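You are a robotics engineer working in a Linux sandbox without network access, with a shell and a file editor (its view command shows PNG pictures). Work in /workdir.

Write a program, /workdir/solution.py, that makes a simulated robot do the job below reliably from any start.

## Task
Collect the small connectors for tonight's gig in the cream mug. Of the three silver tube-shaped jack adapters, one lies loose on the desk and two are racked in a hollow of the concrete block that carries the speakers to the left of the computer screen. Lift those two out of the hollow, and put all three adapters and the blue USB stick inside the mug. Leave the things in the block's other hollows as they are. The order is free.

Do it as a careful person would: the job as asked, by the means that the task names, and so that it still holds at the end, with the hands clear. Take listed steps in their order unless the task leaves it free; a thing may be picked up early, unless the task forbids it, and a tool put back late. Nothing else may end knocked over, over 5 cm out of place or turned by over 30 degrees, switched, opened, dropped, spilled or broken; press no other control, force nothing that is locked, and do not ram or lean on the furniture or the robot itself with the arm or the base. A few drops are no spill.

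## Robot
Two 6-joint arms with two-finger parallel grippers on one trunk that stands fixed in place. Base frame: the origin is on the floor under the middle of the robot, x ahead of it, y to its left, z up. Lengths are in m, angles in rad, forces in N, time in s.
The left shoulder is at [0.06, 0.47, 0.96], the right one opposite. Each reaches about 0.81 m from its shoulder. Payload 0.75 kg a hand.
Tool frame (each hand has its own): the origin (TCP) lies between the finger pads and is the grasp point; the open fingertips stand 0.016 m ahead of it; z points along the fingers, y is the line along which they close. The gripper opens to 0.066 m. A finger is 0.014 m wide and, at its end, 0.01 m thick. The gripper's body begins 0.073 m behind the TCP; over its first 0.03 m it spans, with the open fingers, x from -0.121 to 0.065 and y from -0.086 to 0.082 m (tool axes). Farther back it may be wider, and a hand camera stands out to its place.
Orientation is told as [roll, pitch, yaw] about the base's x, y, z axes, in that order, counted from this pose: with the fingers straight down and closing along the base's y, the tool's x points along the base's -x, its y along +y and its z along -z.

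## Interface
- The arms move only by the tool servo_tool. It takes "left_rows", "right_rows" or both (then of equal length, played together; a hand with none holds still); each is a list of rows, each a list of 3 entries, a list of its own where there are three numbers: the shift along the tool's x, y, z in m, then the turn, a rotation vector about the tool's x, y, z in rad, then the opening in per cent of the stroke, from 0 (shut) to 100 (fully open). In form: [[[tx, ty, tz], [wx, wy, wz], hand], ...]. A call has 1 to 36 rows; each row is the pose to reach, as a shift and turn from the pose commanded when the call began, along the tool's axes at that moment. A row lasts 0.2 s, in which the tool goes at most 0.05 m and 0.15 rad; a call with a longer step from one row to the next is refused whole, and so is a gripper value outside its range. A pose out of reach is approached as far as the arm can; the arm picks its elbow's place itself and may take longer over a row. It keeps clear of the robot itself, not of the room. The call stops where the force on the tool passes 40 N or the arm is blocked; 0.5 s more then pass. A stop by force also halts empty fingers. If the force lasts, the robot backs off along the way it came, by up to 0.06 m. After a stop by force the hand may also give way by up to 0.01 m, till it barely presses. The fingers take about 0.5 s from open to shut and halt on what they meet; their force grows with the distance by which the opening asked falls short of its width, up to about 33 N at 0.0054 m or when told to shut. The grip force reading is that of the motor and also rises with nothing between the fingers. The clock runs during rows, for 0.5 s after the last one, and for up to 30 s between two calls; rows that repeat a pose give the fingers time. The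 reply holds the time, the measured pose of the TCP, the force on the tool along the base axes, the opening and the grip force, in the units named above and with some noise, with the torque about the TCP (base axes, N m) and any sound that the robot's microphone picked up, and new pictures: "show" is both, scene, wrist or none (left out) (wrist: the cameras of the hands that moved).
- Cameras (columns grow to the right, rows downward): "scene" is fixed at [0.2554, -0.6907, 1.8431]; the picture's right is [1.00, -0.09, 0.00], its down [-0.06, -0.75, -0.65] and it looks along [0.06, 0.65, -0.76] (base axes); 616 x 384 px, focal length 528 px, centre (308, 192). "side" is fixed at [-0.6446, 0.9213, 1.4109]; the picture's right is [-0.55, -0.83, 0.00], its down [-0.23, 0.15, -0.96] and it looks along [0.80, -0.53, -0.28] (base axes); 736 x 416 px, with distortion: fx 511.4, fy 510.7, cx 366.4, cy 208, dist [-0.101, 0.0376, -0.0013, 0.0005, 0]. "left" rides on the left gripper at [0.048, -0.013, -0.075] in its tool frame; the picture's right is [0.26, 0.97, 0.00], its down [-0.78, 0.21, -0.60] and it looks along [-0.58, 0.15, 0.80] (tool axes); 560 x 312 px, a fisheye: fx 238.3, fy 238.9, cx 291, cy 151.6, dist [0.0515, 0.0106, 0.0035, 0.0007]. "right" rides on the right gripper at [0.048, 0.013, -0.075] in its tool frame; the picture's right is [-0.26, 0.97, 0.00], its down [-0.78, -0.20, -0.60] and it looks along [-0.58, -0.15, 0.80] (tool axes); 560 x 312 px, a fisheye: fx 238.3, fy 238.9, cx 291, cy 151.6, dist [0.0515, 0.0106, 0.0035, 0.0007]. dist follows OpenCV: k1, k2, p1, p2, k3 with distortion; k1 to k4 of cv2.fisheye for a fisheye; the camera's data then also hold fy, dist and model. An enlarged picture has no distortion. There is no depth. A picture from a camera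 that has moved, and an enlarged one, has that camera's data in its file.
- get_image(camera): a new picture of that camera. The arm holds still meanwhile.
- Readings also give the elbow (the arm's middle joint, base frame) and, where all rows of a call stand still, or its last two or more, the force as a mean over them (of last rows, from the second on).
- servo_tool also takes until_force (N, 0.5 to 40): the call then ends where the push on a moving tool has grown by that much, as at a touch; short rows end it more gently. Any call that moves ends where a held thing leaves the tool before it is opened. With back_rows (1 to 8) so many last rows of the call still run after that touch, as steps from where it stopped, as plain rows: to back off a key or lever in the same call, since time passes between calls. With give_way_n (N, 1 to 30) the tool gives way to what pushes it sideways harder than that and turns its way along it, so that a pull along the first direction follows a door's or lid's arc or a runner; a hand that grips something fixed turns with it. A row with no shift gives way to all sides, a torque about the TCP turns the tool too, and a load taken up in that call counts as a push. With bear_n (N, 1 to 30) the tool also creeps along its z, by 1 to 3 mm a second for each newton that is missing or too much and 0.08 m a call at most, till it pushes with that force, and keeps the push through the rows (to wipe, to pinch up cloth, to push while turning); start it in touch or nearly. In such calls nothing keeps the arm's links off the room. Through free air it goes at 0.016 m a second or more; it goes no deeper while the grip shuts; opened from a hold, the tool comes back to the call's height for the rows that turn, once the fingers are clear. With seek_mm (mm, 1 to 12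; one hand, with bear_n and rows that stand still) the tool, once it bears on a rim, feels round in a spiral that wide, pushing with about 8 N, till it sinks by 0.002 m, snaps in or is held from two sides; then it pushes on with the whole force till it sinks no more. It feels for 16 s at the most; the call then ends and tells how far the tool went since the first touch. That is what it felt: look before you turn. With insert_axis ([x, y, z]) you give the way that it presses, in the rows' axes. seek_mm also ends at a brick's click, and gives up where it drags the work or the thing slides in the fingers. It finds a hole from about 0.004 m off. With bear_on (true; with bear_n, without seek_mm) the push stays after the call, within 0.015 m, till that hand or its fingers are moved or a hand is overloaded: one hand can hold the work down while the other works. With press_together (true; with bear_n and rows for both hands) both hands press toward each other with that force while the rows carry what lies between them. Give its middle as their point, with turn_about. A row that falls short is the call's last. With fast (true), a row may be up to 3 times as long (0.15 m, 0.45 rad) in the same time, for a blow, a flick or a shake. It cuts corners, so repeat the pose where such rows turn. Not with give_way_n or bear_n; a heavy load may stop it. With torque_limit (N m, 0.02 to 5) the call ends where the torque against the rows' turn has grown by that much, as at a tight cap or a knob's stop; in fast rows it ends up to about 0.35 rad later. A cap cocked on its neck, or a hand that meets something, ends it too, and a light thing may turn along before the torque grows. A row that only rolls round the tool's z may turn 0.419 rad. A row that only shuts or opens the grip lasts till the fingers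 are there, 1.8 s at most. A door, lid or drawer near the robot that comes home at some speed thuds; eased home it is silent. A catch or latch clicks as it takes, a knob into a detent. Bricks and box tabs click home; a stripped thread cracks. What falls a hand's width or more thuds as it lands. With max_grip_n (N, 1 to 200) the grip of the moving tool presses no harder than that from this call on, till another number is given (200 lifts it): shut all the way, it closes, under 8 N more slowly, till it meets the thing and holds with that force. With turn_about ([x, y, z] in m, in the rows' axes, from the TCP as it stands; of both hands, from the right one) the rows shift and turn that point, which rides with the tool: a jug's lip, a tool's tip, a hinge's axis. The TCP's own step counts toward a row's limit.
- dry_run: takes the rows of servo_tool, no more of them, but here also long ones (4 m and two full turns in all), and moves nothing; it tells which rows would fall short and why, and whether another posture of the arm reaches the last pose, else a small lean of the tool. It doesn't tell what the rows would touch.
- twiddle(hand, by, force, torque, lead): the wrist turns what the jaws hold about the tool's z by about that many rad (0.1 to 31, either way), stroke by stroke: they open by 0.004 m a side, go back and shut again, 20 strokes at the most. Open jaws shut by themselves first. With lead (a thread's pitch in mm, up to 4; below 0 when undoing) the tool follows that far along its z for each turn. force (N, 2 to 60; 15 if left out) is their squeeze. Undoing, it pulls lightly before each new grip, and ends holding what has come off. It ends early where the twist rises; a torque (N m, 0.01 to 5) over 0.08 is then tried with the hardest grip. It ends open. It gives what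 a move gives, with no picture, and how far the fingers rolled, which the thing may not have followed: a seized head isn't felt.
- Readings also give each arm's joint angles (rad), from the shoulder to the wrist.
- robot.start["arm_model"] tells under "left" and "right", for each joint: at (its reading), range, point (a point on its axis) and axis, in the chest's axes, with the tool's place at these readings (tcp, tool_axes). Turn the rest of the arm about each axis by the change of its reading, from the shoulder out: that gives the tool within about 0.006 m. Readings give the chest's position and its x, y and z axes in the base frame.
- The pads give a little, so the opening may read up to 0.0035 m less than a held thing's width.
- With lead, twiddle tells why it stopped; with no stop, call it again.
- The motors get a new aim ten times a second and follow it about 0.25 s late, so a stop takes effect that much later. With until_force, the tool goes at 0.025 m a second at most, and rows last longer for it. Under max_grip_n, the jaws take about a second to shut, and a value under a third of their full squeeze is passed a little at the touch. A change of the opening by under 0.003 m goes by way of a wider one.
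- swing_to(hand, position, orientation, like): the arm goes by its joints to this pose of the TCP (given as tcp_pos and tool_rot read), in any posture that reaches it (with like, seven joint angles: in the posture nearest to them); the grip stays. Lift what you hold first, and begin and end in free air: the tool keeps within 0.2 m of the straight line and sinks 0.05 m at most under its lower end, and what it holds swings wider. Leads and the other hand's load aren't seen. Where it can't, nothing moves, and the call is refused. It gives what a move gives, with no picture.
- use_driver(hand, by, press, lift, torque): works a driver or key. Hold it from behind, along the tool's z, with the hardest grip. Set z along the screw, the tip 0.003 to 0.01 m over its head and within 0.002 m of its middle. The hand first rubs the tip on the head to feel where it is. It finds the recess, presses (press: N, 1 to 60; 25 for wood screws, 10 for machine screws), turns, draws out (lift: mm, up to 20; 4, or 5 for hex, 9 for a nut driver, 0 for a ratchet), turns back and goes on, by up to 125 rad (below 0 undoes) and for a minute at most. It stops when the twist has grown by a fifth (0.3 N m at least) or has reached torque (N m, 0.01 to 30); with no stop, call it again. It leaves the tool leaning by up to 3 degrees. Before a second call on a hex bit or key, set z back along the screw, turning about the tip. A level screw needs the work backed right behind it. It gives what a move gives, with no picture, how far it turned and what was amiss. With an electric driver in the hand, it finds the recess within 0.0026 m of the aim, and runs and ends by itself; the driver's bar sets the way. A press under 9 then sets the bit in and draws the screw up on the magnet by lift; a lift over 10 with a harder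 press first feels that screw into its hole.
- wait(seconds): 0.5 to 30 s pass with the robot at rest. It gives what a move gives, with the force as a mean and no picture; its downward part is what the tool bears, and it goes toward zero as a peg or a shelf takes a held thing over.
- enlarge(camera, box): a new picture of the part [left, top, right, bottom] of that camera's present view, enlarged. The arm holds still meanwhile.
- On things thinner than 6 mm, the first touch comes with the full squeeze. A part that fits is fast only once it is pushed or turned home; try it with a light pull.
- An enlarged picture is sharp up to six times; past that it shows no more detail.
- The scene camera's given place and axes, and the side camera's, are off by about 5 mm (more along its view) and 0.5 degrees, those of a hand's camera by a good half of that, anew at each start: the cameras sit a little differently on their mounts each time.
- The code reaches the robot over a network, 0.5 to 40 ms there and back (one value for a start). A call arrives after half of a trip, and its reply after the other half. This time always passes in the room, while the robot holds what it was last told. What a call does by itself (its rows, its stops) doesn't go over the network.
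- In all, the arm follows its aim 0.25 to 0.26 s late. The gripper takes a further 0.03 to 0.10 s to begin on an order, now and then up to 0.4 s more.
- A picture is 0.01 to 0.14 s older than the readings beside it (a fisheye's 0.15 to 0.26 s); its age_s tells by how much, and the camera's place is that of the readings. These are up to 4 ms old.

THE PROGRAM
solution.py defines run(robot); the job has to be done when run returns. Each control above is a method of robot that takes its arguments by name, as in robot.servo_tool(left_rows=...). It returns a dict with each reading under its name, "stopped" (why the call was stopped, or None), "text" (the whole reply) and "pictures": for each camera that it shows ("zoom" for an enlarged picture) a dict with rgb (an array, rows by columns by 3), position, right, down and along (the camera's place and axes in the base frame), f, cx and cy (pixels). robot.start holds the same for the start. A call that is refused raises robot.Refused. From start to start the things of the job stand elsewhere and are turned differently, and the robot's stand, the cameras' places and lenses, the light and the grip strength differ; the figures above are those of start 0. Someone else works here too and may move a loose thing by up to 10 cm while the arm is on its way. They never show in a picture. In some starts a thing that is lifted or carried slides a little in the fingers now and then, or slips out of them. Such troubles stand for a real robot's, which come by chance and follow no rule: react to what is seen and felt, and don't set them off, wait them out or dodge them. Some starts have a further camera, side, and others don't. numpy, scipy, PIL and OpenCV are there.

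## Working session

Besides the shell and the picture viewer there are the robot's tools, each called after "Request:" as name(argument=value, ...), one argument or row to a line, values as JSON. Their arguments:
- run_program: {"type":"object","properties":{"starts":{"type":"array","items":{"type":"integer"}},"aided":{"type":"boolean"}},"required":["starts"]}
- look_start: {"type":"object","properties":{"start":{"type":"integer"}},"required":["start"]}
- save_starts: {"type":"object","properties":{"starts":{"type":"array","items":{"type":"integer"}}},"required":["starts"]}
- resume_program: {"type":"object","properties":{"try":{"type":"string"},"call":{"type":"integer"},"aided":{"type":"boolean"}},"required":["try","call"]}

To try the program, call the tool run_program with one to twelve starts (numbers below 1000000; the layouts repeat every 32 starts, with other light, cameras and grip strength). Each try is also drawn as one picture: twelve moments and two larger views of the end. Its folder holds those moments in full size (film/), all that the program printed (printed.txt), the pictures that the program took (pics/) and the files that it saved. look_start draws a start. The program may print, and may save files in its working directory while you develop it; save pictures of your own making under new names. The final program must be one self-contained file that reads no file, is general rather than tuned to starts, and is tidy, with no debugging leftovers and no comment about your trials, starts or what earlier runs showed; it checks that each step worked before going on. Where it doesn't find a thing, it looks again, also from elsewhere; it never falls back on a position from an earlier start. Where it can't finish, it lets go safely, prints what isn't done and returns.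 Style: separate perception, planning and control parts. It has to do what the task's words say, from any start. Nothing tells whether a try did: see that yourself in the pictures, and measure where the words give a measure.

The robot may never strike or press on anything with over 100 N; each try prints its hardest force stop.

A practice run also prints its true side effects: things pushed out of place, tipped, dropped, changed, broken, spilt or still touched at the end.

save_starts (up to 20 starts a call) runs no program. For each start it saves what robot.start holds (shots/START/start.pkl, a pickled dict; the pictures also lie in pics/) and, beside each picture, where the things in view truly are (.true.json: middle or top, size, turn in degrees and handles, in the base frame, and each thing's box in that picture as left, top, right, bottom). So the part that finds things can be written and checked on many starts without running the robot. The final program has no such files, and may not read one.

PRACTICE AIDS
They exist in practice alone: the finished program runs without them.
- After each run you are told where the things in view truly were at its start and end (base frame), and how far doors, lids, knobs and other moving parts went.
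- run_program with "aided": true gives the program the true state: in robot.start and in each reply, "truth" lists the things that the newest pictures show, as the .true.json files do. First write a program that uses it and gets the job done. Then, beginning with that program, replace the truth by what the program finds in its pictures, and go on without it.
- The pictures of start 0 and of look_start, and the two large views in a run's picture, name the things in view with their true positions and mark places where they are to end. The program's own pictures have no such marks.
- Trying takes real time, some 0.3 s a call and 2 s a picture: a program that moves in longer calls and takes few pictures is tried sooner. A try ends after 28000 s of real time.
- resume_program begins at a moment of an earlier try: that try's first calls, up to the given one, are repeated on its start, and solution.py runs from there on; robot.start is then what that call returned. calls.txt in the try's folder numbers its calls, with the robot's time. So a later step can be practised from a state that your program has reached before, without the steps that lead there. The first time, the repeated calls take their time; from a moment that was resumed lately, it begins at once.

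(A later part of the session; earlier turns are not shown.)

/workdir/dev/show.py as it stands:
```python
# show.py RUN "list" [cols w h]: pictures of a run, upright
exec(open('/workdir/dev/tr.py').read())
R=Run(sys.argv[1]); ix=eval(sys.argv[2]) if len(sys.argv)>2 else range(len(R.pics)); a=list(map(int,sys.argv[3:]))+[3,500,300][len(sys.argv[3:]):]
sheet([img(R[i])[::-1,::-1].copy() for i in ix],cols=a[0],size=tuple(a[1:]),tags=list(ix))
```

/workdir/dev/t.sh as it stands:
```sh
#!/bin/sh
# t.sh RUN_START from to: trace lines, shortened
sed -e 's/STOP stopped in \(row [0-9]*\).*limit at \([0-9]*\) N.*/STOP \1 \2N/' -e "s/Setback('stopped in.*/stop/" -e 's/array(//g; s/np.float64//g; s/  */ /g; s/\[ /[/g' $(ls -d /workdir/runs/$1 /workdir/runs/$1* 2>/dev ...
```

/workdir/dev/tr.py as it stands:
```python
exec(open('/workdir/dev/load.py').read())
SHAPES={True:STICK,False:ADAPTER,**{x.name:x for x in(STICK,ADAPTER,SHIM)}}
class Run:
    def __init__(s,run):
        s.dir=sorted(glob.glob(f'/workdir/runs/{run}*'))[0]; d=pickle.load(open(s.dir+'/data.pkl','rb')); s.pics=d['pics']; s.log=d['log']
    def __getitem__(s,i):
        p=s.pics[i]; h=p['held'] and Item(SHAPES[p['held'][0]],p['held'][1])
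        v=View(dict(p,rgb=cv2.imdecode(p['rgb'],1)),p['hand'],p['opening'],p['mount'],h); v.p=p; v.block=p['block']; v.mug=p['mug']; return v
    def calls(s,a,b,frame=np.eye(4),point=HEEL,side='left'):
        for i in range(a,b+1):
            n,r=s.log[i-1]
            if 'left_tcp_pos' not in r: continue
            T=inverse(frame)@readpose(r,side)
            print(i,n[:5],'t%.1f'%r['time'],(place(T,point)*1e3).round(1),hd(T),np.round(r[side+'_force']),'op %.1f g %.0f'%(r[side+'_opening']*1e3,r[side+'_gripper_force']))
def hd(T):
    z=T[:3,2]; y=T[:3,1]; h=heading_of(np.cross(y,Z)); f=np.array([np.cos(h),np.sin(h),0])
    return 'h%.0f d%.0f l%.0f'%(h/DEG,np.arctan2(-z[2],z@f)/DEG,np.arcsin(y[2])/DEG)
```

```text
Setback: the hand has no room at the USB stick
Not seen to go into the mug: 1 x USB stick.
calls 447 pics 154 cpu 609

start 306: the program ran to its end; ended at 408 s after 216 calls; force stops 0; side effects: none; picture: runs/066_start306/film.png
truly, at the start (base frame, m): jack adapter middle [0.642, 0.333, 1.0], turned -58.0 degrees; mug middle [0.417, 0.019, 0.847], turned 95.0 degrees; jack adapter middle [0.664, 0.3, 1.0], turned -60.0 degrees; jack adapter middle [0.474, 0.18, 0.806], turned -90.0 degrees; usb stick middle [0.546, 0.12, 0.804], turned -90.0 degrees; ctrl key middle [0.44, -0.239, 0.807], slid to -0.0 (shut 0.0, open 0.002); fn key middle [0.439, -0.263, 0.807], slid to -0.0 (shut 0.0, open 0.002); shift key middle [0.458, -0.249, 0.809], slid to -0.0 (shut 0.0, open 0.002); caps key middle [0.476, -0.245, 0.81], slid to -0.0 (shut 0.0, open 0.002); piano g 2 key middle [0.392, -0.092, 0.73], turned to -0.0 degrees (shut 0.0, open 3.0); piano a 2 key middle [0.392, -0.117, 0.73], turned to -0.0 degrees (shut 0.0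, open 3.0); piano f 2 key middle [0.391, -0.069, 0.73], turned to -0.0 degrees (shut 0.0, open 3.0); alt key middle [0.439, -0.286, 0.807], slid to -0.0 (shut 0.0, open 0.002); piano b 2 key middle [0.391, -0.14, 0.73], turned to -0.0 degrees (shut 0.0, open 3.0); piano e 2 key middle [0.392, -0.046, 0.73], turned to -0.0 degrees (shut 0.0, open 3.0); piano c 3 key middle [0.392, -0.163, 0.73], turned to -0.0 degrees (shut 0.0, open 3.0)
truly, at the end (base frame, m): jack adapter middle [0.405, -0.009, 0.813], turned 25.0 degrees; mug middle [0.417, 0.019, 0.847], turned 95.0 degrees; jack adapter middle [0.426, 0.004, 0.812], turned -12.0 degrees; jack adapter middle [0.417, -0.008, 0.815], turned 180.0 degrees; usb stick middle [0.427, -0.001, 0.821], turned -114.0 degrees; recorder record button middle [0.572, 0.292, 0.875], slid to -0.0 (shut 0.0, open 0.002); recorder play button middle [0.568, 0.31, 0.875], slid to -0.0 (shut 0.0, open 0.002); recorder check button middle [0.564, 0.328, 0.875], slid to -0.0 (shut 0.0, open 0.002); recorder new button middle [0.56, 0.346, 0.875], slid to -0.0 (shut 0.0, open 0.002); recorder power button middle [0.556, 0.364, 0.875], slid to -0.0 (shut 0.0, open 0.002); portable recorder middle [0.588, 0.333, 0.848], turned -78.0 degrees; pocket tuner middle [0.711, 0.226, 1.013], turned -59.0 degrees; right key middle [0.432, -0.549, 0.807], slid to -0.0 (shut 0.0, open 0.002); pad 0 key middle [0.431, -0.581, 0.807], slid to -0.0 (shut 0.0, open 0.002); down key middle [0.432, -0.53, 0.807], slid to -0.0 (shut 0.0, open 0.002); left key middle [0.433, -0.511, 0.807], slid to -0.0 (shut 0.0, open 0.002)
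truly, parts that move: ctrl key slides from 0 (shut) to 2 (open) mm: -0 at the start, -0 to -0 on the way, -0 at the end; fn key slides from 0 (shut) to 2 (open) mm: -0 at the start, -0 to -0 on the way, -0 at the end; shift key slides from 0 (shut) to 2 (open) mm: -0 at the start, -0 to -0 on the way, -0 at the end; caps key slides from 0 (shut) to 2 (open) mm: -0 at the start, -0 to -0 on the way, -0 at the end; piano g 2 key turns from 0 (shut) to 3 (open) degrees: -0 at the start, -0 to -0 on the way, -0 at the end; piano a 2 key turns from 0 (shut) to 3 (open) degrees: -0 at the start, -0 to -0 on the way, -0 at the end; piano f 2 key turns from 0 (shut) to 3 (open) degrees: -0 at the start, -0 to -0 on the way, -0 at the end; alt key slides from 0 (shut) to 2 (open) mm: -0 at the start, -0 to -0 on the way, -0 at the end
A jack adapter is in the mug.
A jack adapter is in the mug.
A jack adapter is in the mug.
A USB stick is in the mug.
All four connectors are in the mug.
calls 216 pics 58 cpu 73

start 307: the program ran to its end; ended at 386 s after 203 calls; force stops 0; side effects: none; picture: runs/066_start307/film.png
truly, at the start (base frame, m): jack adapter middle [0.642, 0.283, 1.0], turned -58.0 degrees; mug middle [0.399, -0.004, 0.847], turned -4.0 degrees; jack adapter middle [0.664, 0.25, 1.0], turned -60.0 degrees; jack adapter middle [0.474, 0.13, 0.806], turned -90.0 degrees; usb stick middle [0.546, 0.07, 0.804], turned -90.0 degrees; ctrl key middle [0.44, -0.289, 0.807], slid to -0.0 (shut 0.0, open 0.002); fn key middle [0.439, -0.313, 0.807], slid to -0.0 (shut 0.0, open 0.002); shift key middle [0.458, -0.299, 0.809], slid to -0.0 (shut 0.0, open 0.002); caps key middle [0.476, -0.295, 0.81], slid to -0.0 (shut 0.0, open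 0.002); alt key middle [0.439, -0.336, 0.807], slid to -0.0 (shut 0.0, open 0.002); tab key middle [0.494, -0.293, 0.812], slid to -0.0 (shut 0.0, open 0.002); z key middle [0.457, -0.329, 0.809], slid to -0.0 (shut 0.0, open 0.002); a key middle [0.475, -0.321, 0.81], slid to -0.0 (shut 0.0, open 0.002); tick key middle [0.512, -0.289, 0.814], slid to -0.0 (shut 0.0, open 0.002); interface mute button middle [0.574, -0.165, 0.836], slid to -0.0 (shut 0.0, open 0.002); q key middle [0.493, -0.316, 0.812], slid to -0.0 (shut 0.0, open 0.002)
truly, at the end (base frame, m): jack adapter middle [0.393, 0.01, 0.812], turned 43.0 degrees; mug middle [0.399, -0.004, 0.847], turned -4.0 degrees; jack adapter middle [0.378, -0.003, 0.817], turned 28.0 degrees; usb stick middle [0.388, 0.003, 0.823], turned -107.0 degrees; recorder new button middle [0.56, 0.296, 0.875], slid to -0.0 (shut 0.0, open 0.002); recorder power button middle [0.556, 0.314, 0.875], slid to -0.0 (shut 0.0, open 0.002); recorder check button middle [0.564, 0.278, 0.875], slid to -0.0 (shut 0.0, open 0.002); recorder play button middle [0.568, 0.26, 0.875], slid to -0.0 (shut 0.0, open 0.002); recorder record button middle [0.572, 0.242, 0.875], slid to -0.0 (shut 0.0, open 0.002); portable recorder middle [0.588, 0.283, 0.848], turned -78.0 degrees; pocket tuner middle [0.711, 0.176, 1.013], turned -59.0 degrees; left key middle [0.433, -0.561, 0.807], slid to -0.0 (shut 0.0, open 0.002); ctrl key middle [0.433, -0.529, 0.807], slid to -0.0 (shut 0.0, open 0.002); down key middle [0.432, -0.58, 0.807], slid to -0.0 (shut 0.0, open 0.002); right key middle [0.432, -0.599, 0.807], slid to -0.0 (shut 0.0, open 0.002); menu key middle [0.434, -0.499, 0.807], slid to -0.0 (shut 0.0, open 0.002)
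truly, parts that move: ctrl key slides from 0 (shut) to 2 (open) mm: -0 at the start, -0 to -0 on the way, -0 at the end; fn key slides from 0 (shut) to 2 (open) mm: -0 at the start, -0 to -0 on the way, -0 at the end; shift key slides from 0 (shut) to 2 (open) mm: -0 at the start, -0 to -0 on the way, -0 at the end; caps key slides from 0 (shut) to 2 (open) mm: -0 at the start, -0 to -0 on the way, -0 at the end; alt key slides from 0 (shut) to 2 (open) mm: -0 at the start, -0 to -0 on the way, -0 at the end; tab key slides from 0 (shut) to 2 (open) mm: -0 at the start, -0 to -0 on the way, -0 at the end; z key slides from 0 (shut) to 2 (open) mm: -0 at the start, -0 to -0 on the way, -0 at the end; a key slides from 0 (shut) to 2 (open) mm: -0 at the start, -0 to -0 on the way, -0 at the end
A jack adapter is in the mug.
A jack adapter is in the mug.
A jack adapter is in the mug.
A USB stick is in the mug.
All four connectors are in the mug.
calls 203 pics 55 cpu 71

start 308: the program ran to its end; ended at 413 s after 225 calls; force stops 0; side effects: none; picture: runs/066_start308/film.png
truly, at the start (base frame, m): jack adapter middle [0.742, 0.383, 1.0], turned -58.0 degrees; mug middle [0.556, 0.077, 0.847], turned 113.0 degrees; jack adapter middle [0.764, 0.35, 1.0], turned -60.0 degrees; jack adapter middle [0.574, 0.23, 0.806], turned -90.0 degrees; usb stick middle [0.646, 0.17, 0.804], turned -90.0 degrees; down key middle [0.532, -0.48, 0.807], slid to -0.0 (shut 0.0, open 0.002); left key middle [0.533, -0.461, 0.807], slid to -0.0 (shut 0.0, open 0.002); right key middle [0.532, -0.499, 0.807], slid to -0.0 (shut 0.0, open 0.002); ctrl key middle [0.534, -0.429, 0.807], slid to -0.0 (shut 0.0, open 0.002); pad 0 key middle [0.531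, -0.531, 0.807], slid to -0.0 (shut 0.0, open 0.002); menu key middle [0.534, -0.399, 0.807], slid to -0.0 (shut 0.0, open 0.002); pad dot key middle [0.53, -0.559, 0.807], slid to -0.0 (shut 0.0, open 0.002); up key middle [0.55, -0.48, 0.809], slid to -0.0 (shut 0.0, open 0.002); alt key middle [0.535, -0.375, 0.807], slid to -0.0 (shut 0.0, open 0.002); shift key middle [0.552, -0.427, 0.809], slid to -0.0 (shut 0.0, open 0.002); pad 1 key middle [0.549, -0.522, 0.809], slid to -0.0 (shut 0.0, open 0.002)
truly, at the end (base frame, m): jack adapter middle [0.548, 0.081, 0.831], turned 154.0 degrees; mug middle [0.556, 0.077, 0.847], turned 113.0 degrees; jack adapter middle [0.562, 0.071, 0.813], turned -60.0 degrees; jack adapter middle [0.563, 0.049, 0.812], turned 86.0 degrees; usb stick middle [0.575, 0.055, 0.817], turned 150.0 degrees; recorder record button middle [0.672, 0.342, 0.875], slid to -0.0 (shut 0.0, open 0.002); recorder play button middle [0.668, 0.36, 0.875], slid to -0.0 (shut 0.0, open 0.002); recorder check button middle [0.664, 0.378, 0.875], slid to -0.0 (shut 0.0, open 0.002); recorder new button middle [0.66, 0.396, 0.875], slid to -0.0 (shut 0.0, open 0.002); recorder power button middle [0.656, 0.414, 0.875], slid to -0.0 (shut 0.0, open 0.002); piano c 2 key middle [0.492, 0.052, 0.73], turned to -0.0 degrees (shut 0.0, open 3.0); piano d 2 key middle [0.493, 0.028, 0.731], turned to -0.0 degrees (shut 0.0, open 3.0); portable recorder middle [0.688, 0.383, 0.848], turned -78.0 degrees
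truly, parts that move: down key slides from 0 (shut) to 2 (open) mm: -0 at the start, -0 to -0 on the way, -0 at the end; left key slides from 0 (shut) to 2 (open) mm: -0 at the start, -0 to -0 on the way, -0 at the end; right key slides from 0 (shut) to 2 (open) mm: -0 at the start, -0 to -0 on the way, -0 at the end; ctrl key slides from 0 (shut) to 2 (open) mm: -0 at the start, -0 to -0 on the way, -0 at the end; pad 0 key slides from 0 (shut) to 2 (open) mm: -0 at the start, -0 to -0 on the way, -0 at the end; menu key slides from 0 (shut) to 2 (open) mm: -0 at the start, -0 to -0 on the way, -0 at the end; pad dot key slides from 0 (shut) to 2 (open) mm: -0 at the start, -0 to -0 on the way, -0 at the end; up key slides from 0 (shut) to 2 (open) mm: -0 at the start, -0 to -0 on the way, -0 at the end
A jack adapter is in the mug.
A jack adapter is in the mug.
A jack adapter is in the mug.
A USB stick is in the mug.
All four connectors are in the mug.
calls 225 pics 57 cpu 71

start 309: the program ran to its end; ended at 456 s after 241 calls; force stops 0; side effects: none; picture: runs/066_start309/film.png
truly, at the start (base frame, m): jack adapter middle [0.592, 0.283, 1.0], turned -58.0 degrees; mug middle [0.403, -0.078, 0.847], turned 169.0 degrees; jack adapter middle [0.614, 0.25, 1.0], turned -60.0 degrees; jack adapter middle [0.424, 0.13, 0.806], turned -90.0 degrees; usb stick middle [0.496, 0.07, 0.804], turned -90.0 degrees; ctrl key middle [0.39, -0.289, 0.807], slid to -0.0 (shut 0.0, open 0.002); shift key middle [0.408, -0.299, 0.809], slid to -0.0 (shut 0.0, open 0.002); caps key middle [0.426, -0.295, 0.81], slid to -0.0 (shut 0.0, open 0.002); fn key middle [0.389, -0.313, 0.807], slid to -0.0 (shut 0.0, open 0.002); tab key middle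 [0.444, -0.293, 0.812], slid to -0.0 (shut 0.0, open 0.002); a key middle [0.425, -0.321, 0.81], slid to -0.0 (shut 0.0, open 0.002); z key middle [0.407, -0.329, 0.809], slid to -0.0 (shut 0.0, open 0.002); tick key middle [0.462, -0.289, 0.814], slid to -0.0 (shut 0.0, open 0.002); alt key middle [0.389, -0.336, 0.807], slid to -0.0 (shut 0.0, open 0.002); q key middle [0.444, -0.316, 0.812], slid to -0.0 (shut 0.0, open 0.002); 1 key middle [0.462, -0.308, 0.814], slid to -0.0 (shut 0.0, open 0.002)
truly, at the end (base frame, m): jack adapter middle [0.415, -0.09, 0.812], turned -113.0 degrees; mug middle [0.403, -0.078, 0.847], turned 169.0 degrees; jack adapter middle [0.423, -0.074, 0.812], turned 48.0 degrees; jack adapter middle [0.438, -0.081, 0.816], turned -27.0 degrees; usb stick middle [0.415, -0.092, 0.834], turned -5.0 degrees; recorder new button middle [0.51, 0.296, 0.875], slid to -0.0 (shut 0.0, open 0.002); recorder check button middle [0.514, 0.278, 0.875], slid to -0.0 (shut 0.0, open 0.002); recorder power button middle [0.506, 0.314, 0.875], slid to -0.0 (shut 0.0, open 0.002); recorder play button middle [0.518, 0.26, 0.875], slid to -0.0 (shut 0.0, open 0.002); recorder record button middle [0.522, 0.242, 0.875], slid to -0.0 (shut 0.0, open 0.002); portable recorder middle [0.538, 0.283, 0.848], turned -78.0 degrees; pocket tuner middle [0.661, 0.176, 1.013], turned -59.0 degrees; left key middle [0.383, -0.561, 0.807], slid to -0.0 (shut 0.0, open 0.002); ctrl key middle [0.384, -0.529, 0.807], slid to -0.0 (shut 0.0, open 0.002); down key middle [0.382, -0.58, 0.807], slid to -0.0 (shut 0.0, open 0.002); right key middle [0.382, -0.599, 0.807], slid to -0.0 (shut 0.0, open 0.002)
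truly, parts that move: ctrl key slides from 0 (shut) to 2 (open) mm: -0 at the start, -0 to -0 on the way, -0 at the end; shift key slides from 0 (shut) to 2 (open) mm: -0 at the start, -0 to -0 on the way, -0 at the end; caps key slides from 0 (shut) to 2 (open) mm: -0 at the start, -0 to -0 on the way, -0 at the end; fn key slides from 0 (shut) to 2 (open) mm: -0 at the start, -0 to -0 on the way, -0 at the end; tab key slides from 0 (shut) to 2 (open) mm: -0 at the start, -0 to -0 on the way, -0 at the end; a key slides from 0 (shut) to 2 (open) mm: -0 at the start, -0 to -0 on the way, -0 at the end; z key slides from 0 (shut) to 2 (open) mm: -0 at the start, -0 to -0 on the way, -0 at the end; tick key slides from 0 (shut) to 2 (open) mm: -0 at the start, -0 to -0 on the way, -0 at the end
A jack adapter is in the mug.
A jack adapter is in the mug.
A jack adapter is in the mug.
Setback: the USB stick is not where it was
A USB stick is in the mug.
All four connectors are in the mug.
calls 241 pics 62 cpu 82

start 310: the program ran to its end; ended at 450 s after 238 calls; force stops 0; side effects: none; picture: runs/066_start310/film.png
truly, at the start (base frame, m): jack adapter middle [0.692, 0.333, 1.0], turned -58.0 degrees; mug middle [0.471, 0.029, 0.847], turned 159.0 degrees; jack adapter middle [0.714, 0.3, 1.0], turned -60.0 degrees; jack adapter middle [0.524, 0.18, 0.806], turned -90.0 degrees; usb stick middle [0.596, 0.12, 0.804], turned -90.0 degrees; ctrl key middle [0.49, -0.239, 0.807], slid to -0.0 (shut 0.0, open 0.002); fn key middle [0.489, -0.263, 0.807], slid to -0.0 (shut 0.0, open 0.002); shift key middle [0.508, -0.249, 0.809], slid to -0.0 (shut 0.0, open 0.002); alt key middle [0.489, -0.286, 0.807], slid to -0.0 (shut 0.0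, open 0.002); piano a 2 key middle [0.442, -0.117, 0.73], turned to -0.0 degrees (shut 0.0, open 3.0); piano g 2 key middle [0.442, -0.093, 0.73], turned to -0.0 degrees (shut 0.0, open 3.0); piano b 2 key middle [0.441, -0.141, 0.73], turned to -0.0 degrees (shut 0.0, open 3.0); caps key middle [0.526, -0.245, 0.81], slid to -0.0 (shut 0.0, open 0.002); piano f 2 key middle [0.441, -0.069, 0.73], turned to -0.0 degrees (shut 0.0, open 3.0); piano c 3 key middle [0.442, -0.163, 0.73], turned to -0.0 degrees (shut 0.0, open 3.0); z key middle [0.507, -0.279, 0.809], slid to -0.0 (shut 0.0, open 0.002)
truly, at the end (base frame, m): jack adapter middle [0.485, 0.025, 0.812], turned -113.0 degrees; mug middle [0.471, 0.029, 0.847], turned 159.0 degrees; jack adapter middle [0.467, 0.012, 0.831], turned 41.0 degrees; jack adapter middle [0.497, 0.019, 0.816], turned -165.0 degrees; usb stick middle [0.488, 0.022, 0.825], turned -111.0 degrees; recorder play button middle [0.618, 0.31, 0.875], slid to -0.0 (shut 0.0, open 0.002); recorder record button middle [0.622, 0.292, 0.875], slid to -0.0 (shut 0.0, open 0.002); recorder check button middle [0.614, 0.328, 0.875], slid to -0.0 (shut 0.0, open 0.002); recorder new button middle [0.61, 0.346, 0.875], slid to -0.0 (shut 0.0, open 0.002); recorder power button middle [0.606, 0.364, 0.875], slid to -0.0 (shut 0.0, open 0.002); portable recorder middle [0.638, 0.333, 0.848], turned -78.0 degrees; pocket tuner middle [0.761, 0.226, 1.013], turned -59.0 degrees; piano c 2 key middle [0.442, 0.002, 0.73], turned to -0.0 degrees (shut 0.0, open 3.0); right key middle [0.482, -0.549, 0.807], slid to -0.0 (shut 0.0, open 0.002); pad 0 key middle [0.481, -0.581, 0.807], slid to -0.0 (shut 0.0, open 0.002); down key middle [0.482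, -0.53, 0.807], slid to -0.0 (shut 0.0, open 0.002)
truly, parts that move: ctrl key slides from 0 (shut) to 2 (open) mm: -0 at the start, -0 to -0 on the way, -0 at the end; fn key slides from 0 (shut) to 2 (open) mm: -0 at the start, -0 to -0 on the way, -0 at the end; shift key slides from 0 (shut) to 2 (open) mm: -0 at the start, -0 to -0 on the way, -0 at the end; alt key slides from 0 (shut) to 2 (open) mm: -0 at the start, -0 to -0 on the way, -0 at the end; piano a 2 key turns from 0 (shut) to 3 (open) degrees: -0 at the start, -0 to -0 on the way, -0 at the end; piano g 2 key turns from 0 (shut) to 3 (open) degrees: -0 at the start, -0 to -0 on the way, -0 at the end; piano b 2 key turns from 0 (shut) to 3 (open) degrees: -0 at the start, -0 to -0 on the way, -0 at the end; caps key slides from 0 (shut) to 2 (open) mm: -0 at the start, -0 to -0 on the way, -0 at the end
A jack adapter is in the mug.
A jack adapter is in the mug.
Setback: the jack adapter is not where it was
A jack adapter is in the mug.
A USB stick is in the mug.
All four connectors are in the mug.
calls 238 pics 63 cpu 86

start 311: the program ran to its end; ended at 382 s after 195 calls; force stops 0; side effects: none; picture: runs/066_start311/film.png
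truly, at the start (base frame, m): jack adapter middle [0.642, 0.283, 1.0], turned -58.0 degrees; mug middle [0.446, -0.023, 0.847], turned 128.0 degrees; jack adapter middle [0.664, 0.25, 1.0], turned -60.0 degrees; jack adapter middle [0.474, 0.13, 0.806], turned -90.0 degrees; usb stick middle [0.546, 0.07, 0.804], turned -90.0 degrees; ctrl key middle [0.44, -0.289, 0.807], slid to -0.0 (shut 0.0, open 0.002); shift key middle [0.458, -0.299, 0.809], slid to -0.0 (shut 0.0, open 0.002); fn key middle [0.439, -0.313, 0.807], slid to -0.0 (shut 0.0, open 0.002); caps key middle [0.476, -0.295, 0.81], slid to -0.0 (shut 0.0, open 0.002); alt key middle [0.439, -0.336, 0.807], slid to -0.0 (shut 0.0, open 0.002); tab key middle [0.494, -0.293, 0.812], slid to -0.0 (shut 0.0, open 0.002); z key middle [0.457, -0.329, 0.809], slid to -0.0 (shut 0.0, open 0.002); a key middle [0.475, -0.321, 0.81], slid to -0.0 (shut 0.0, open 0.002); interface mute button middle [0.575, -0.164, 0.836], slid to -0.0 (shut 0.0, open 0.002); tick key middle [0.512, -0.289, 0.814], slid to -0.0 (shut 0.0, open 0.002); interface link button middle [0.575, -0.129, 0.836], slid to -0.0 (shut 0.0, open 0.002)
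truly, at the end (base frame, m): jack adapter middle [0.456, -0.031, 0.812], turned 58.0 degrees; mug middle [0.446, -0.023, 0.847], turned 128.0 degrees; jack adapter middle [0.452, -0.05, 0.812], turned -126.0 degrees; usb stick middle [0.464, -0.027, 0.821], turned 153.0 degrees; recorder new button middle [0.56, 0.296, 0.875], slid to -0.0 (shut 0.0, open 0.002); recorder power button middle [0.556, 0.314, 0.875], slid to -0.0 (shut 0.0, open 0.002); recorder check button middle [0.564, 0.278, 0.875], slid to -0.0 (shut 0.0, open 0.002); recorder play button middle [0.568, 0.26, 0.875], slid to -0.0 (shut 0.0, open 0.002); recorder record button middle [0.572, 0.242, 0.875], slid to -0.0 (shut 0.0, open 0.002); portable recorder middle [0.588, 0.283, 0.848], turned -78.0 degrees; pocket tuner middle [0.711, 0.176, 1.013], turned -59.0 degrees; left key middle [0.433, -0.561, 0.807], slid to -0.0 (shut 0.0, open 0.002); down key middle [0.432, -0.58, 0.807], slid to -0.0 (shut 0.0, open 0.002); ctrl key middle [0.434, -0.529, 0.807], slid to -0.0 (shut 0.0, open 0.002); right key middle [0.432, -0.599, 0.807], slid to -0.0 (shut 0.0, open 0.002); menu key middle [0.434, -0.499, 0.807], slid to -0.0 (shut 0.0, open 0.002)
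truly, parts that move: ctrl key slides from 0 (shut) to 2 (open) mm: -0 at the start, -0 to -0 on the way, -0 at the end; shift key slides from 0 (shut) to 2 (open) mm: -0 at the start, -0 to -0 on the way, -0 at the end; fn key slides from 0 (shut) to 2 (open) mm: -0 at the start, -0 to -0 on the way, -0 at the end; caps key slides from 0 (shut) to 2 (open) mm: -0 at the start, -0 to -0 on the way, -0 at the end; alt key slides from 0 (shut) to 2 (open) mm: -0 at the start, -0 to -0 on the way, -0 at the end; tab key slides from 0 (shut) to 2 (open) mm: -0 at the start, -0 to -0 on the way, -0 at the end; z key slides from 0 (shut) to 2 (open) mm: -0 at the start, -0 to -0 on the way, -0 at the end; a key slides from 0 (shut) to 2 (open) mm: -0 at the start, -0 to -0 on the way, -0 at the end
A jack adapter is in the mug.
A jack adapter is in the mug.
A jack adapter is in the mug.
A USB stick is in the mug.
All four connectors are in the mug.
calls 195 pics 54 cpu 72

start 312: the program ran to its end; ended at 376 s after 190 calls; force stops 0; side effects: none; picture: runs/066_start312/film.png
truly, at the start (base frame, m): jack adapter middle [0.592, 0.233, 1.0], turned -58.0 degrees; mug middle [0.375, -0.115, 0.847], turned -18.0 degrees; jack adapter middle [0.614, 0.2, 1.0], turned -60.0 degrees; jack adapter middle [0.424, 0.08, 0.806], turned -90.0 degrees; usb stick middle [0.496, 0.02, 0.804], turned -90.0 degrees; floor lamp switch middle [0.535, 0.88, 0.991], turned to 24.0 degrees (shut 0.0, open 24.0); ctrl key middle [0.39, -0.339, 0.807], slid to -0.0 (shut 0.0, open 0.002); shift key middle [0.408, -0.349, 0.809], slid to -0.0 (shut 0.0, open 0.002); fn key middle [0.389, -0.363, 0.807], slid to -0.0 (shut 0.0, open 0.002); caps key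 middle [0.426, -0.345, 0.81], slid to -0.0 (shut 0.0, open 0.002); alt key middle [0.389, -0.386, 0.807], slid to -0.0 (shut 0.0, open 0.002); tab key middle [0.444, -0.343, 0.812], slid to -0.0 (shut 0.0, open 0.002); z key middle [0.407, -0.379, 0.809], slid to -0.0 (shut 0.0, open 0.002); a key middle [0.425, -0.371, 0.81], slid to -0.0 (shut 0.0, open 0.002); tick key middle [0.462, -0.339, 0.814], slid to -0.0 (shut 0.0, open 0.002); q key middle [0.443, -0.366, 0.812], slid to -0.0 (shut 0.0, open 0.002)
truly, at the end (base frame, m): mug middle [0.375, -0.115, 0.847], turned -18.0 degrees; jack adapter middle [0.37, -0.103, 0.812], turned 19.0 degrees; jack adapter middle [0.367, -0.119, 0.816], turned 144.0 degrees; usb stick middle [0.355, -0.12, 0.83], turned 1.0 degrees; recorder power button middle [0.506, 0.264, 0.875], slid to -0.0 (shut 0.0, open 0.002); recorder new button middle [0.51, 0.246, 0.875], slid to -0.0 (shut 0.0, open 0.002); recorder check button middle [0.514, 0.228, 0.875], slid to -0.0 (shut 0.0, open 0.002); recorder play button middle [0.518, 0.21, 0.875], slid to -0.0 (shut 0.0, open 0.002); recorder record button middle [0.522, 0.192, 0.875], slid to -0.0 (shut 0.0, open 0.002); portable recorder middle [0.538, 0.233, 0.848], turned -78.0 degrees; pocket tuner middle [0.661, 0.126, 1.013], turned -59.0 degrees; menu key middle [0.384, -0.549, 0.807], slid to -0.0 (shut 0.0, open 0.002); ctrl key middle [0.383, -0.579, 0.807], slid to -0.0 (shut 0.0, open 0.002); alt key middle [0.385, -0.525, 0.807], slid to -0.0 (shut 0.0, open 0.002); left key middle [0.383, -0.611, 0.807], slid to -0.0 (shut 0.0, open 0.002); down key middle [0.382, -0.63, 0.807], slid to -0.0 (shut 0.0, open 0.002)
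truly, parts that move: floor lamp switch turns from 0 (shut) to 24 (open) degrees: 24 at the start, 24 to 24 on the way, 24 at the end; ctrl key slides from 0 (shut) to 2 (open) mm: -0 at the start, -0 to -0 on the way, -0 at the end; shift key slides from 0 (shut) to 2 (open) mm: -0 at the start, -0 to -0 on the way, -0 at the end; fn key slides from 0 (shut) to 2 (open) mm: -0 at the start, -0 to -0 on the way, -0 at the end; caps key slides from 0 (shut) to 2 (open) mm: -0 at the start, -0 to -0 on the way, -0 at the end; alt key slides from 0 (shut) to 2 (open) mm: -0 at the start, -0 to -0 on the way, -0 at the end; tab key slides from 0 (shut) to 2 (open) mm: -0 at the start, -0 to -0 on the way, -0 at the end; z key slides from 0 (shut) to 2 (open) mm: -0 at the start, -0 to -0 on the way, -0 at the end
A jack adapter is in the mug.
A jack adapter is in the mug.
A jack adapter is in the mug.
A USB stick is in the mug.
All four connectors are in the mug.
calls 190 pics 54 cpu 72

start 313: the program ran to its end; ended at 842 s after 471 calls; force stops 0; side effects: none; picture: runs/066_start313/film.png
truly, at the start (base frame, m): jack adapter middle [0.692, 0.283, 1.0], turned -58.0 degrees; mug middle [0.48, -0.059, 0.847], turned 102.0 degrees; jack adapter middle [0.714, 0.25, 1.0], turned -60.0 degrees; jack adapter middle [0.524, 0.13, 0.806], turned -90.0 degrees; usb stick middle [0.596, 0.07, 0.804], turned -90.0 degrees; ctrl key middle [0.49, -0.289, 0.807], slid to -0.0 (shut 0.0, open 0.002); fn key middle [0.489, -0.313, 0.807], slid to -0.0 (shut 0.0, open 0.002); shift key middle [0.508, -0.299, 0.809], slid to -0.0 (shut 0.0, open 0.002); caps key middle [0.526, -0.295, 0.81], slid to -0.0 (shut 0.0, open 0.002); alt key middle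 [0.489, -0.336, 0.807], slid to -0.0 (shut 0.0, open 0.002); z key middle [0.507, -0.329, 0.809], slid to -0.0 (shut 0.0, open 0.002); piano a 2 key middle [0.442, -0.167, 0.73], turned to -0.0 degrees (shut 0.0, open 3.0); piano g 2 key middle [0.442, -0.142, 0.73], turned to -0.0 degrees (shut 0.0, open 3.0); piano b 2 key middle [0.441, -0.19, 0.73], turned to -0.0 degrees (shut 0.0, open 3.0); piano f 2 key middle [0.441, -0.119, 0.73], turned to -0.0 degrees (shut 0.0, open 3.0); piano c 3 key middle [0.442, -0.213, 0.73], turned to -0.0 degrees (shut 0.0, open 3.0)
truly, at the end (base frame, m): jack adapter middle [0.482, -0.069, 0.812], turned -137.0 degrees; mug middle [0.48, -0.06, 0.847], turned 102.0 degrees; jack adapter middle [0.485, -0.084, 0.813], turned -122.0 degrees; jack adapter middle [0.494, -0.067, 0.813], turned 39.0 degrees; usb stick middle [0.473, -0.091, 0.816], turned 122.0 degrees; recorder new button middle [0.61, 0.296, 0.875], slid to -0.0 (shut 0.0, open 0.002); recorder power button middle [0.606, 0.314, 0.875], slid to -0.0 (shut 0.0, open 0.002); recorder check button middle [0.614, 0.278, 0.875], slid to -0.0 (shut 0.0, open 0.002); recorder play button middle [0.618, 0.26, 0.875], slid to -0.0 (shut 0.0, open 0.002); recorder record button middle [0.622, 0.242, 0.875], slid to -0.0 (shut 0.0, open 0.002); portable recorder middle [0.638, 0.283, 0.848], turned -78.0 degrees; left key middle [0.483, -0.561, 0.807], slid to -0.0 (shut 0.0, open 0.002); down key middle [0.482, -0.58, 0.807], slid to -0.0 (shut 0.0, open 0.002); ctrl key middle [0.484, -0.529, 0.807], slid to -0.0 (shut 0.0, open 0.002); pocket tuner middle [0.761, 0.176, 1.013], turned -59.0 degrees; menu key middle [0.484, -0.499, 0.807], slid to -0.0 (shut 0.0,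 open 0.002)
truly, parts that move: ctrl key slides from 0 (shut) to 2 (open) mm: -0 at the start, -0 to -0 on the way, -0 at the end; fn key slides from 0 (shut) to 2 (open) mm: -0 at the start, -0 to -0 on the way, -0 at the end; shift key slides from 0 (shut) to 2 (open) mm: -0 at the start, -0 to -0 on the way, -0 at the end; caps key slides from 0 (shut) to 2 (open) mm: -0 at the start, -0 to -0 on the way, -0 at the end; alt key slides from 0 (shut) to 2 (open) mm: -0 at the start, -0 to -0 on the way, -0 at the end; z key slides from 0 (shut) to 2 (open) mm: -0 at the start, -0 to -0 on the way, -0 at the end; piano a 2 key turns from 0 (shut) to 3 (open) degrees: -0 at the start, -0 to -0 on the way, -0 at the end; piano g 2 key turns from 0 (shut) to 3 (open) degrees: -0 at the start, -0 to -0 on the way, -0 at the end
Setback: the fingers did not get the jack adapter
A jack adapter is in the mug.
A jack adapter is in the mug.
A jack adapter is in the mug.
A USB stick is in the mug.
All four connectors are in the mug.
calls 471 pics 119 cpu 110

start 314: the program ran to its end; ended at 378 s after 195 calls; force stops 0; side effects: none; picture: runs/066_start314/film.png
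truly, at the start (base frame, m): jack adapter middle [0.592, 0.283, 1.0], turned -58.0 degrees; mug middle [0.38, -0.001, 0.847], turned -156.0 degrees; jack adapter middle [0.614, 0.25, 1.0], turned -60.0 degrees; jack adapter middle [0.424, 0.13, 0.806], turned -90.0 degrees; usb stick middle [0.496, 0.07, 0.804], turned -90.0 degrees; floor lamp switch middle [0.535, 0.93, 0.991], turned to 24.0 degrees (shut 0.0, open 24.0); ctrl key middle [0.39, -0.289, 0.807], slid to -0.0 (shut 0.0, open 0.002); shift key middle [0.408, -0.299, 0.809], slid to -0.0 (shut 0.0, open 0.002); fn key middle [0.389, -0.313, 0.807], slid to -0.0 (shut 0.0, open 0.002); caps key middle [0.426, -0.295, 0.81], slid to -0.0 (shut 0.0, open 0.002); interface mute button middle [0.525, -0.164, 0.836], slid to -0.0 (shut 0.0, open 0.002); interface link button middle [0.525, -0.129, 0.836], slid to -0.0 (shut 0.0, open 0.002); tab key middle [0.444, -0.293, 0.812], slid to -0.0 (shut 0.0, open 0.002); tick key middle [0.462, -0.289, 0.814], slid to -0.0 (shut 0.0, open 0.002); interface level dial middle [0.538, -0.231, 0.846], turned to 130.0 degrees (shut 0.0, open 270.0); a key middle [0.425, -0.321, 0.81], slid to -0.0 (shut 0.0, open 0.002)
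truly, at the end (base frame, m): mug middle [0.38, -0.001, 0.847], turned -156.0 degrees; jack adapter middle [0.411, -0.001, 0.815], turned -28.0 degrees; usb stick middle [0.4, 0.006, 0.824], turned -123.0 degrees; recorder new button middle [0.51, 0.296, 0.875], slid to -0.0 (shut 0.0, open 0.002); recorder check button middle [0.514, 0.278, 0.875], slid to -0.0 (shut 0.0, open 0.002); recorder power button middle [0.506, 0.314, 0.875], slid to -0.0 (shut 0.0, open 0.002); recorder play button middle [0.518, 0.26, 0.875], slid to -0.0 (shut 0.0, open 0.002); recorder record button middle [0.522, 0.242, 0.875], slid to -0.0 (shut 0.0, open 0.002); portable recorder middle [0.538, 0.283, 0.848], turned -78.0 degrees; pocket tuner middle [0.661, 0.176, 1.013], turned -59.0 degrees; left key middle [0.383, -0.561, 0.807], slid to -0.0 (shut 0.0, open 0.002); down key middle [0.382, -0.58, 0.807], slid to -0.0 (shut 0.0, open 0.002); ctrl key middle [0.384, -0.529, 0.807], slid to -0.0 (shut 0.0, open 0.002); right key middle [0.382, -0.599, 0.807], slid to -0.0 (shut 0.0, open 0.002); menu key middle [0.384, -0.499, 0.807], slid to -0.0 (shut 0.0, open 0.002); pad 0 key middle [0.381, -0.631, 0.807], slid to -0.0 (shut 0.0, open 0.002)
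truly, parts that move: floor lamp switch turns from 0 (shut) to 24 (open) degrees: 24 at the start, 24 to 24 on the way, 24 at the end; ctrl key slides from 0 (shut) to 2 (open) mm: -0 at the start, -0 to -0 on the way, -0 at the end; shift key slides from 0 (shut) to 2 (open) mm: -0 at the start, -0 to -0 on the way, -0 at the end; fn key slides from 0 (shut) to 2 (open) mm: -0 at the start, -0 to -0 on the way, -0 at the end; caps key slides from 0 (shut) to 2 (open) mm: -0 at the start, -0 to -0 on the way, -0 at the end; interface mute button slides from 0 (shut) to 2 (open) mm: -0 at the start, -0 to -0 on the way, -0 at the end; interface link button slides from 0 (shut) to 2 (open) mm: -0 at the start, -0 to -0 on the way, -0 at the end; tab key slides from 0 (shut) to 2 (open) mm: -0 at the start, -0 to -0 on the way, -0 at the end
A jack adapter is in the mug.
A jack adapter is in the mug.
A jack adapter is in the mug.
A USB stick is in the mug.
All four connectors are in the mug.
calls 195 pics 54 cpu 74
```

```bash
cd /workdir; python3 dev/events.py 066 | cut -c1-220; dev/t.sh 066_start305 125 260 200
```

```text
066_start304 in: jjju moves: |
066_start305 in: jjj! moves: 15:m[415  53]>[72 -7] 145:j[474 130]>[-1 -7] 199:u[546  70]>[  7 -13] 200:u[553  57]>[ 5 -9] | 200 fingers did not get the USB stick') 218 hand has no room at the USB stick') 235 hand has no 
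066_start306 in: jjju moves: |
066_start307 in: jjju moves: |
066_start308 in: jjju moves: | 59 SOUND ['heard: thud']
066_start309 in: jjju moves: 47:j[614 250]>[-4 -5] 179:u[496  70]>[ 27 -71] 225:u[523  -1]>[-6  4] | 180 USB stick is not where it was')
066_start310 in: jjju moves: 148:j[524 180]>[-19  98] 221:u[596 120]>[ 0 -6] | 66 SOUND ['heard: thud'] 150 jack adapter is not where it was')
066_start311 in: jjju moves: | 148 SOUND ['heard: thud']
066_start312 in: jjju moves: 25:j[592 233]>[31  0] | 95 SOUND ['heard: thud']
066_start313 in: jjju moves: 41:j[714 250]>[57 66] 253:j[771 317]>[-65 -41] 451:u[596  70]>[ 2 -7] | 58 fingers did not get the jack adapter') 116 SOUND ['heard: thud']
066_start314 in: jjju moves: |
066_start329 in: jjj! moves: 87:j[694 332]>[-6 -2] 156:j[524 180]>[ 0 -9] |
134 touch_down p40 803.0 F [-11. 6. 12.]
135 find_again p41 0.56[464.5 115.4 808.7] h-2 0.7s
142 touch_down p41 802.8 F [-16. 12. 14.]
143 find_again p42 0.55[464.9 115. 808.4] h-2 0.7s
145 grip p42 op 11.7 held [-12.4 -0. 7.2 -167.2 -2.1 -54. ] j[473 55 813] y101 t90 m[487 46 847] y5 t0 j[468 40 813] y115 t90 j[473 123 806] y-105 t90 u[546 70 804] y-90 t90
145 deliver
146 plan_release p42 h162 d110 l0 mid [3.7 -1.2 73.3] 0.9s
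148 find_mug p43 ([471.2, 35.1, 811.8]), 0.62) 0.4s
148 sight_mug p43 mug [471.2 35.1 811.8] held mid [-19.8 -1.2 158. ] j[473 55 813] y101 t90 m[487 46 847] y5 t0 j[468 40 813] y115 t90 j[453 43 967] y-111 t107 u[546 70 804] y-90 t90
150 find_mug p44 ([469.3, 35.7, 808.9]), 0.69) 0.3s
150 sight_mug p44 mug [469.3 35.7 808.9] held mid [5.9 -2.5 117.7] j[473 55 813] y101 t90 m[487 46 847] y5 t0 j[468 40 813] y115 t90 j[476 42 924] y-111 t107 u[546 70 804] y-90 t90
157 fetch_loose jack adapter
157 search jack adapter
160 find_mug p45 ([469.7, 38.3, 807.4]), 0.75) 0.6s
160 find_connectors p45 3.8s
160 fetch_loose USB stick
160 search USB stick
163 find_mug p46 ([469.6, 38.3, 807.8]), 0.75) 0.7s
163 find_connectors p46 0.39[556.7 62.5 809. ] h-10 3.2s
164 find_connectors p47 0.48[554.7 60.5 809. ] h0 1.4s
164 plan_desk_grasp p47 h-135 d74 l20 tip [11.5 4. 8.7] op 47 gap 1 18.9s
166 find_again p48 0.88[553.7 68.6 809. ] h-2 0.8s
166 find_mug p48 ([474.2, 41.5, 801. ]), 0.71) 0.6s
166 plan_desk_grasp p48 h-150 d85 l20 tip [28.3 2.7 7.4] op 46 gap 1 18.3s
168 find_again p49 0.86[554.7 68.9 809. ] h-1 0.7s
168 find_mug p49 ([474.5, 40.3, 797.7]), 0.66) 0.5s
172 find_again p50 0.88[549.8 64.7 809. ] h-2 0.6s
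174 find_again p51 0.83[547. 66.1 809. ] h-1 0.6s
186 touch_down p51 801.4 F [-26. 20. 9.]
187 find_again p52 0.78[545.6 64.1 805.9] h3 0.6s
195 touch_down p52 801.5 F [-17. 13. 8.]
196 find_again p53 0.75[545.2 63.8 806. ] h4 0.6s
200 EXC in grip Setback('the fingers did not get the USB stick')
201 fetch_loose USB stick
201 search USB stick
204 find_mug p54 ([469.2, 38.5, 807.5]), 0.73) 0.6s
204 find_connectors p54 3.5s
207 find_mug p55 ([364. , 124.8, 811.2]), 0.07) 0.6s
207 find_connectors p55 0.20[565.5 55.3 809. ] h100 3.5s
210 find_mug p56 ([471.8, 37.5, 805.5]), 0.63) 0.6s
210 find_connectors p56 0.36[573. 43.1 809. ] h180 3.6s
211 find_connectors p57 0.31[572. 43.1 809. ] h-170 1.6s
214 find_mug p58 ([468.1, 36.1, 810.2]), 0.77) 0.6s
214 find_connectors p58 3.6s
217 find_mug p59 ([471.9, 41.6, 804.6]), 0.78) 0.6s
217 find_connectors p59 0.36[565.8 47.8 810.4] h20 3.5s
218 find_connectors p60 0.51[565.8 46.8 810.4] h20 1.6s
218 EXC in fetch_loose Setback('the hand has no room at the USB stick')
218 fetch_loose USB stick
218 search USB stick
221 find_mug p61 ([469.4, 38.5, 807.8]), 0.73) 0.6s
221 find_connectors p61 3.5s
224 find_mug p62 ([362.1, 138. , 825.7]), 0.07) 0.6s
224 find_connectors p62 0.19[565.5 55.3 809.2] h100 3.5s
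227 find_mug p63 ([472.2, 37.2, 805.3]), 0.61) 0.6s
227 find_connectors p63 0.27[573. 41.6 809.2] h170 3.3s
228 find_connectors p64 0.28[571. 43.6 809.2] h-170 1.6s
231 find_mug p65 ([468.2, 36.2, 809.7]), 0.74) 0.6s
231 find_connectors p65 3.5s
234 find_mug p66 ([471.9, 41.6, 804.6]), 0.75) 0.6s
234 find_connectors p66 0.36[565.8 47.8 810.1] h20 3.3s
235 find_connectors p67 0.51[564.8 45.8 810.1] h20 1.6s
235 EXC in fetch_loose Setback('the hand has no room at the USB stick')
235 fetch_loose USB stick
235 search USB stick
238 find_mug p68 ([469.5, 38.1, 807.8]), 0.71) 0.5s
238 find_connectors p68 2.7s
241 find_mug p69 ([498.7, 49.6, 794.8]), 0.05) 0.5s
241 find_connectors p69 0.19[567. 55.3 809.2] h100 2.6s
244 find_mug p70 ([471.1, 38.3, 807.2]), 0.71) 0.4s
244 find_connectors p70 0.35[571.5 43.1 809.2] h-170 2.7s
245 find_connectors p71 0.37[571.5 40.1 809.2] h180 1.3s
248 find_mug p72 ([467.9, 36. , 810.1]), 0.7) 0.5s
248 find_connectors p72 3.0s
251 find_mug p73 ([472. , 41.5, 804.4]), 0.71) 0.6s
251 find_connectors p73 0.35[567.3 47.8 810.4] h30 3.3s
252 find_connectors p74 0.51[565.3 46.8 810.4] h20 1.6s
252 EXC in fetch_loose Setback('the hand has no room at the USB stick')
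252 fetch_loose USB stick
252 search USB stick
255 find_mug p75 ([469.3, 38.3, 807.3]), 0.73) 0.6s
255 find_connectors p75 3.6s
258 find_mug p76 ([360.9, 129.3, 822.1]), 0.06) 0.6s
258 find_connectors p76 0.20[571.5 55.3 809. ] h80 3.4s
```

```bash
cd /workdir; python3 dev/show.py 066_start305 "[46,48,51,53,56,59]" 3 520 290; cat dev/mc.py; cat tmp/d.py
```

```text
# mc.py N out : desk planner under random moves of adapter, stick or mug
exec(open('/workdir/tmp/d.py').read().split("\nif __name__=='__main__':\n  for")[0])
import multiprocessing as mp
SC={n:scene(n) for n in range(32)}
def case(seed):
    rng=np.random.default_rng(seed)
    while True:
        n=int(rng.integers(32)); c,R0=SC[n]; R=Room(R0.block); R.mug=R0.mug
        K=[Item(ADAPTER,pose(c+[.424-.024,.13,.8057])),Item(STICK,pose(c+[.496-.026,.07,.8045]))]
        w=int(rng.integers(3)); a=rng.uniform(0,2*np.pi); d=rng.uniform(.04,.1)*np.array([np.cos(a),np.sin(a),0])
        if w<2: K[w]=Item(K[w].shape,shifted(K[w].pose,d))
        else: R.mug=shifted(R.mug,d)
        rim=place(R.mug,circle(.04,.05))
        if min(min(R.from_mug(k.points()).min(),R.from_furniture(k.points()).min()) for k in K)<.005: continue
        if not all(R.on_desk(p) for p in [k.points() for k in K]+[rim]) or R.from_furniture(rim).min()<.005: continue
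        if np.linalg.norm(K[0].middle()-K[1].middle())<.04: continue
        return n,w,d,R,K
def one(seed):
    n,w,d,R,K=case(seed); out=[]
    for k in K:
        t=time.process_time()
        try:
            g=plan_desk_grasp(R,k); T=k.pose@g.tool; s='%s o%.0f gap%.0f'%(hd(T),g.opening*1e3,g.gap*1e3); gap=g.gap
            if g.opening<STROKE:
                held=as_held(k,T,.012); hand=np.vstack([hand_points(k.shape.width+RELEASE_PLAY),held.points()]); plan_release(R,hand,held,joint_angles(T))
        except Setback as e: s=str(e); gap=-1
        out.append((gap,s,time.process_time()-t,(place(inverse(R.frame),k.middle())[:2]*1e3).round(),(place(inverse(R.mug),k.middle())[:2]*1e3).round()))
    return seed,n,'jum'[w],(d[:2]*1e3).round(),out
if __name__=='__main__':
    with mp.Pool(2) as p: r=p.map(one,range(int(sys.argv[1])),4)
    pickle.dump(r,open(sys.argv[2],'wb'))
    g=np.array([min(o[0] for o in x[4]) for x in r])
    print('fail',(g<0).mean(),'gap<4',(g<.004).mean(),'gap<8',(g<.008).mean(),'cpu',np.mean([o[2] for x in r for o in x[4]]))
    for x in r:
        for k,o in zip('ju',x[4]):
            if o[0]<.006: print(*x[:4],k,o[1],o[3],'mug %.0f'%np.linalg.norm(o[4]))
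import sys; sys.path.insert(0,'tmp')
from plain import *
mm=lambda p:(np.asarray(p)*1e3).round(1)
hd=lambda T:'d%.0f'%(np.arcsin(-T[2,2])/DEG)
for dx,dy in ((0,0),(0,.05),(0,-.05),(.05,0),(.05,.05),(.05,.1),(.1,0),(.1,.05),(.15,.1)):
    S=level_pose((.645+dx,-.215+dy,.973),76*DEG)@pose(-.065*X); H=S.copy(); out=[]
    try:
      for i in range(5):
        st=stretch(S@shifted(SHIM_HOLDS['right'],.004*Z)); out.append('st %.3f'%st)
        r=plan_rake(S,H)
        if not r: break
        a,w=r; d=min(np.linalg.norm(w)-.012,.03); out.append('rake %s %.3f %.0f'%(hd(a),stretch(a),d*1e3))
        S=S@level_pose(.34*X,-d/.32)@pose(-.34*X)
    except Setback as e: out.append(str(e))
    B=plan_shim_return(H)
    print(dx,dy,*out,'mid',mm(place(S,.065*X)-place(H,.065*X)),'back',mm(place(B,.065*X)-place(H,.065*X)),round(heading_of(B[:3,0])/DEG-76),'%.3f'%stretch(B@SHIM_HOLDS['right']))
```

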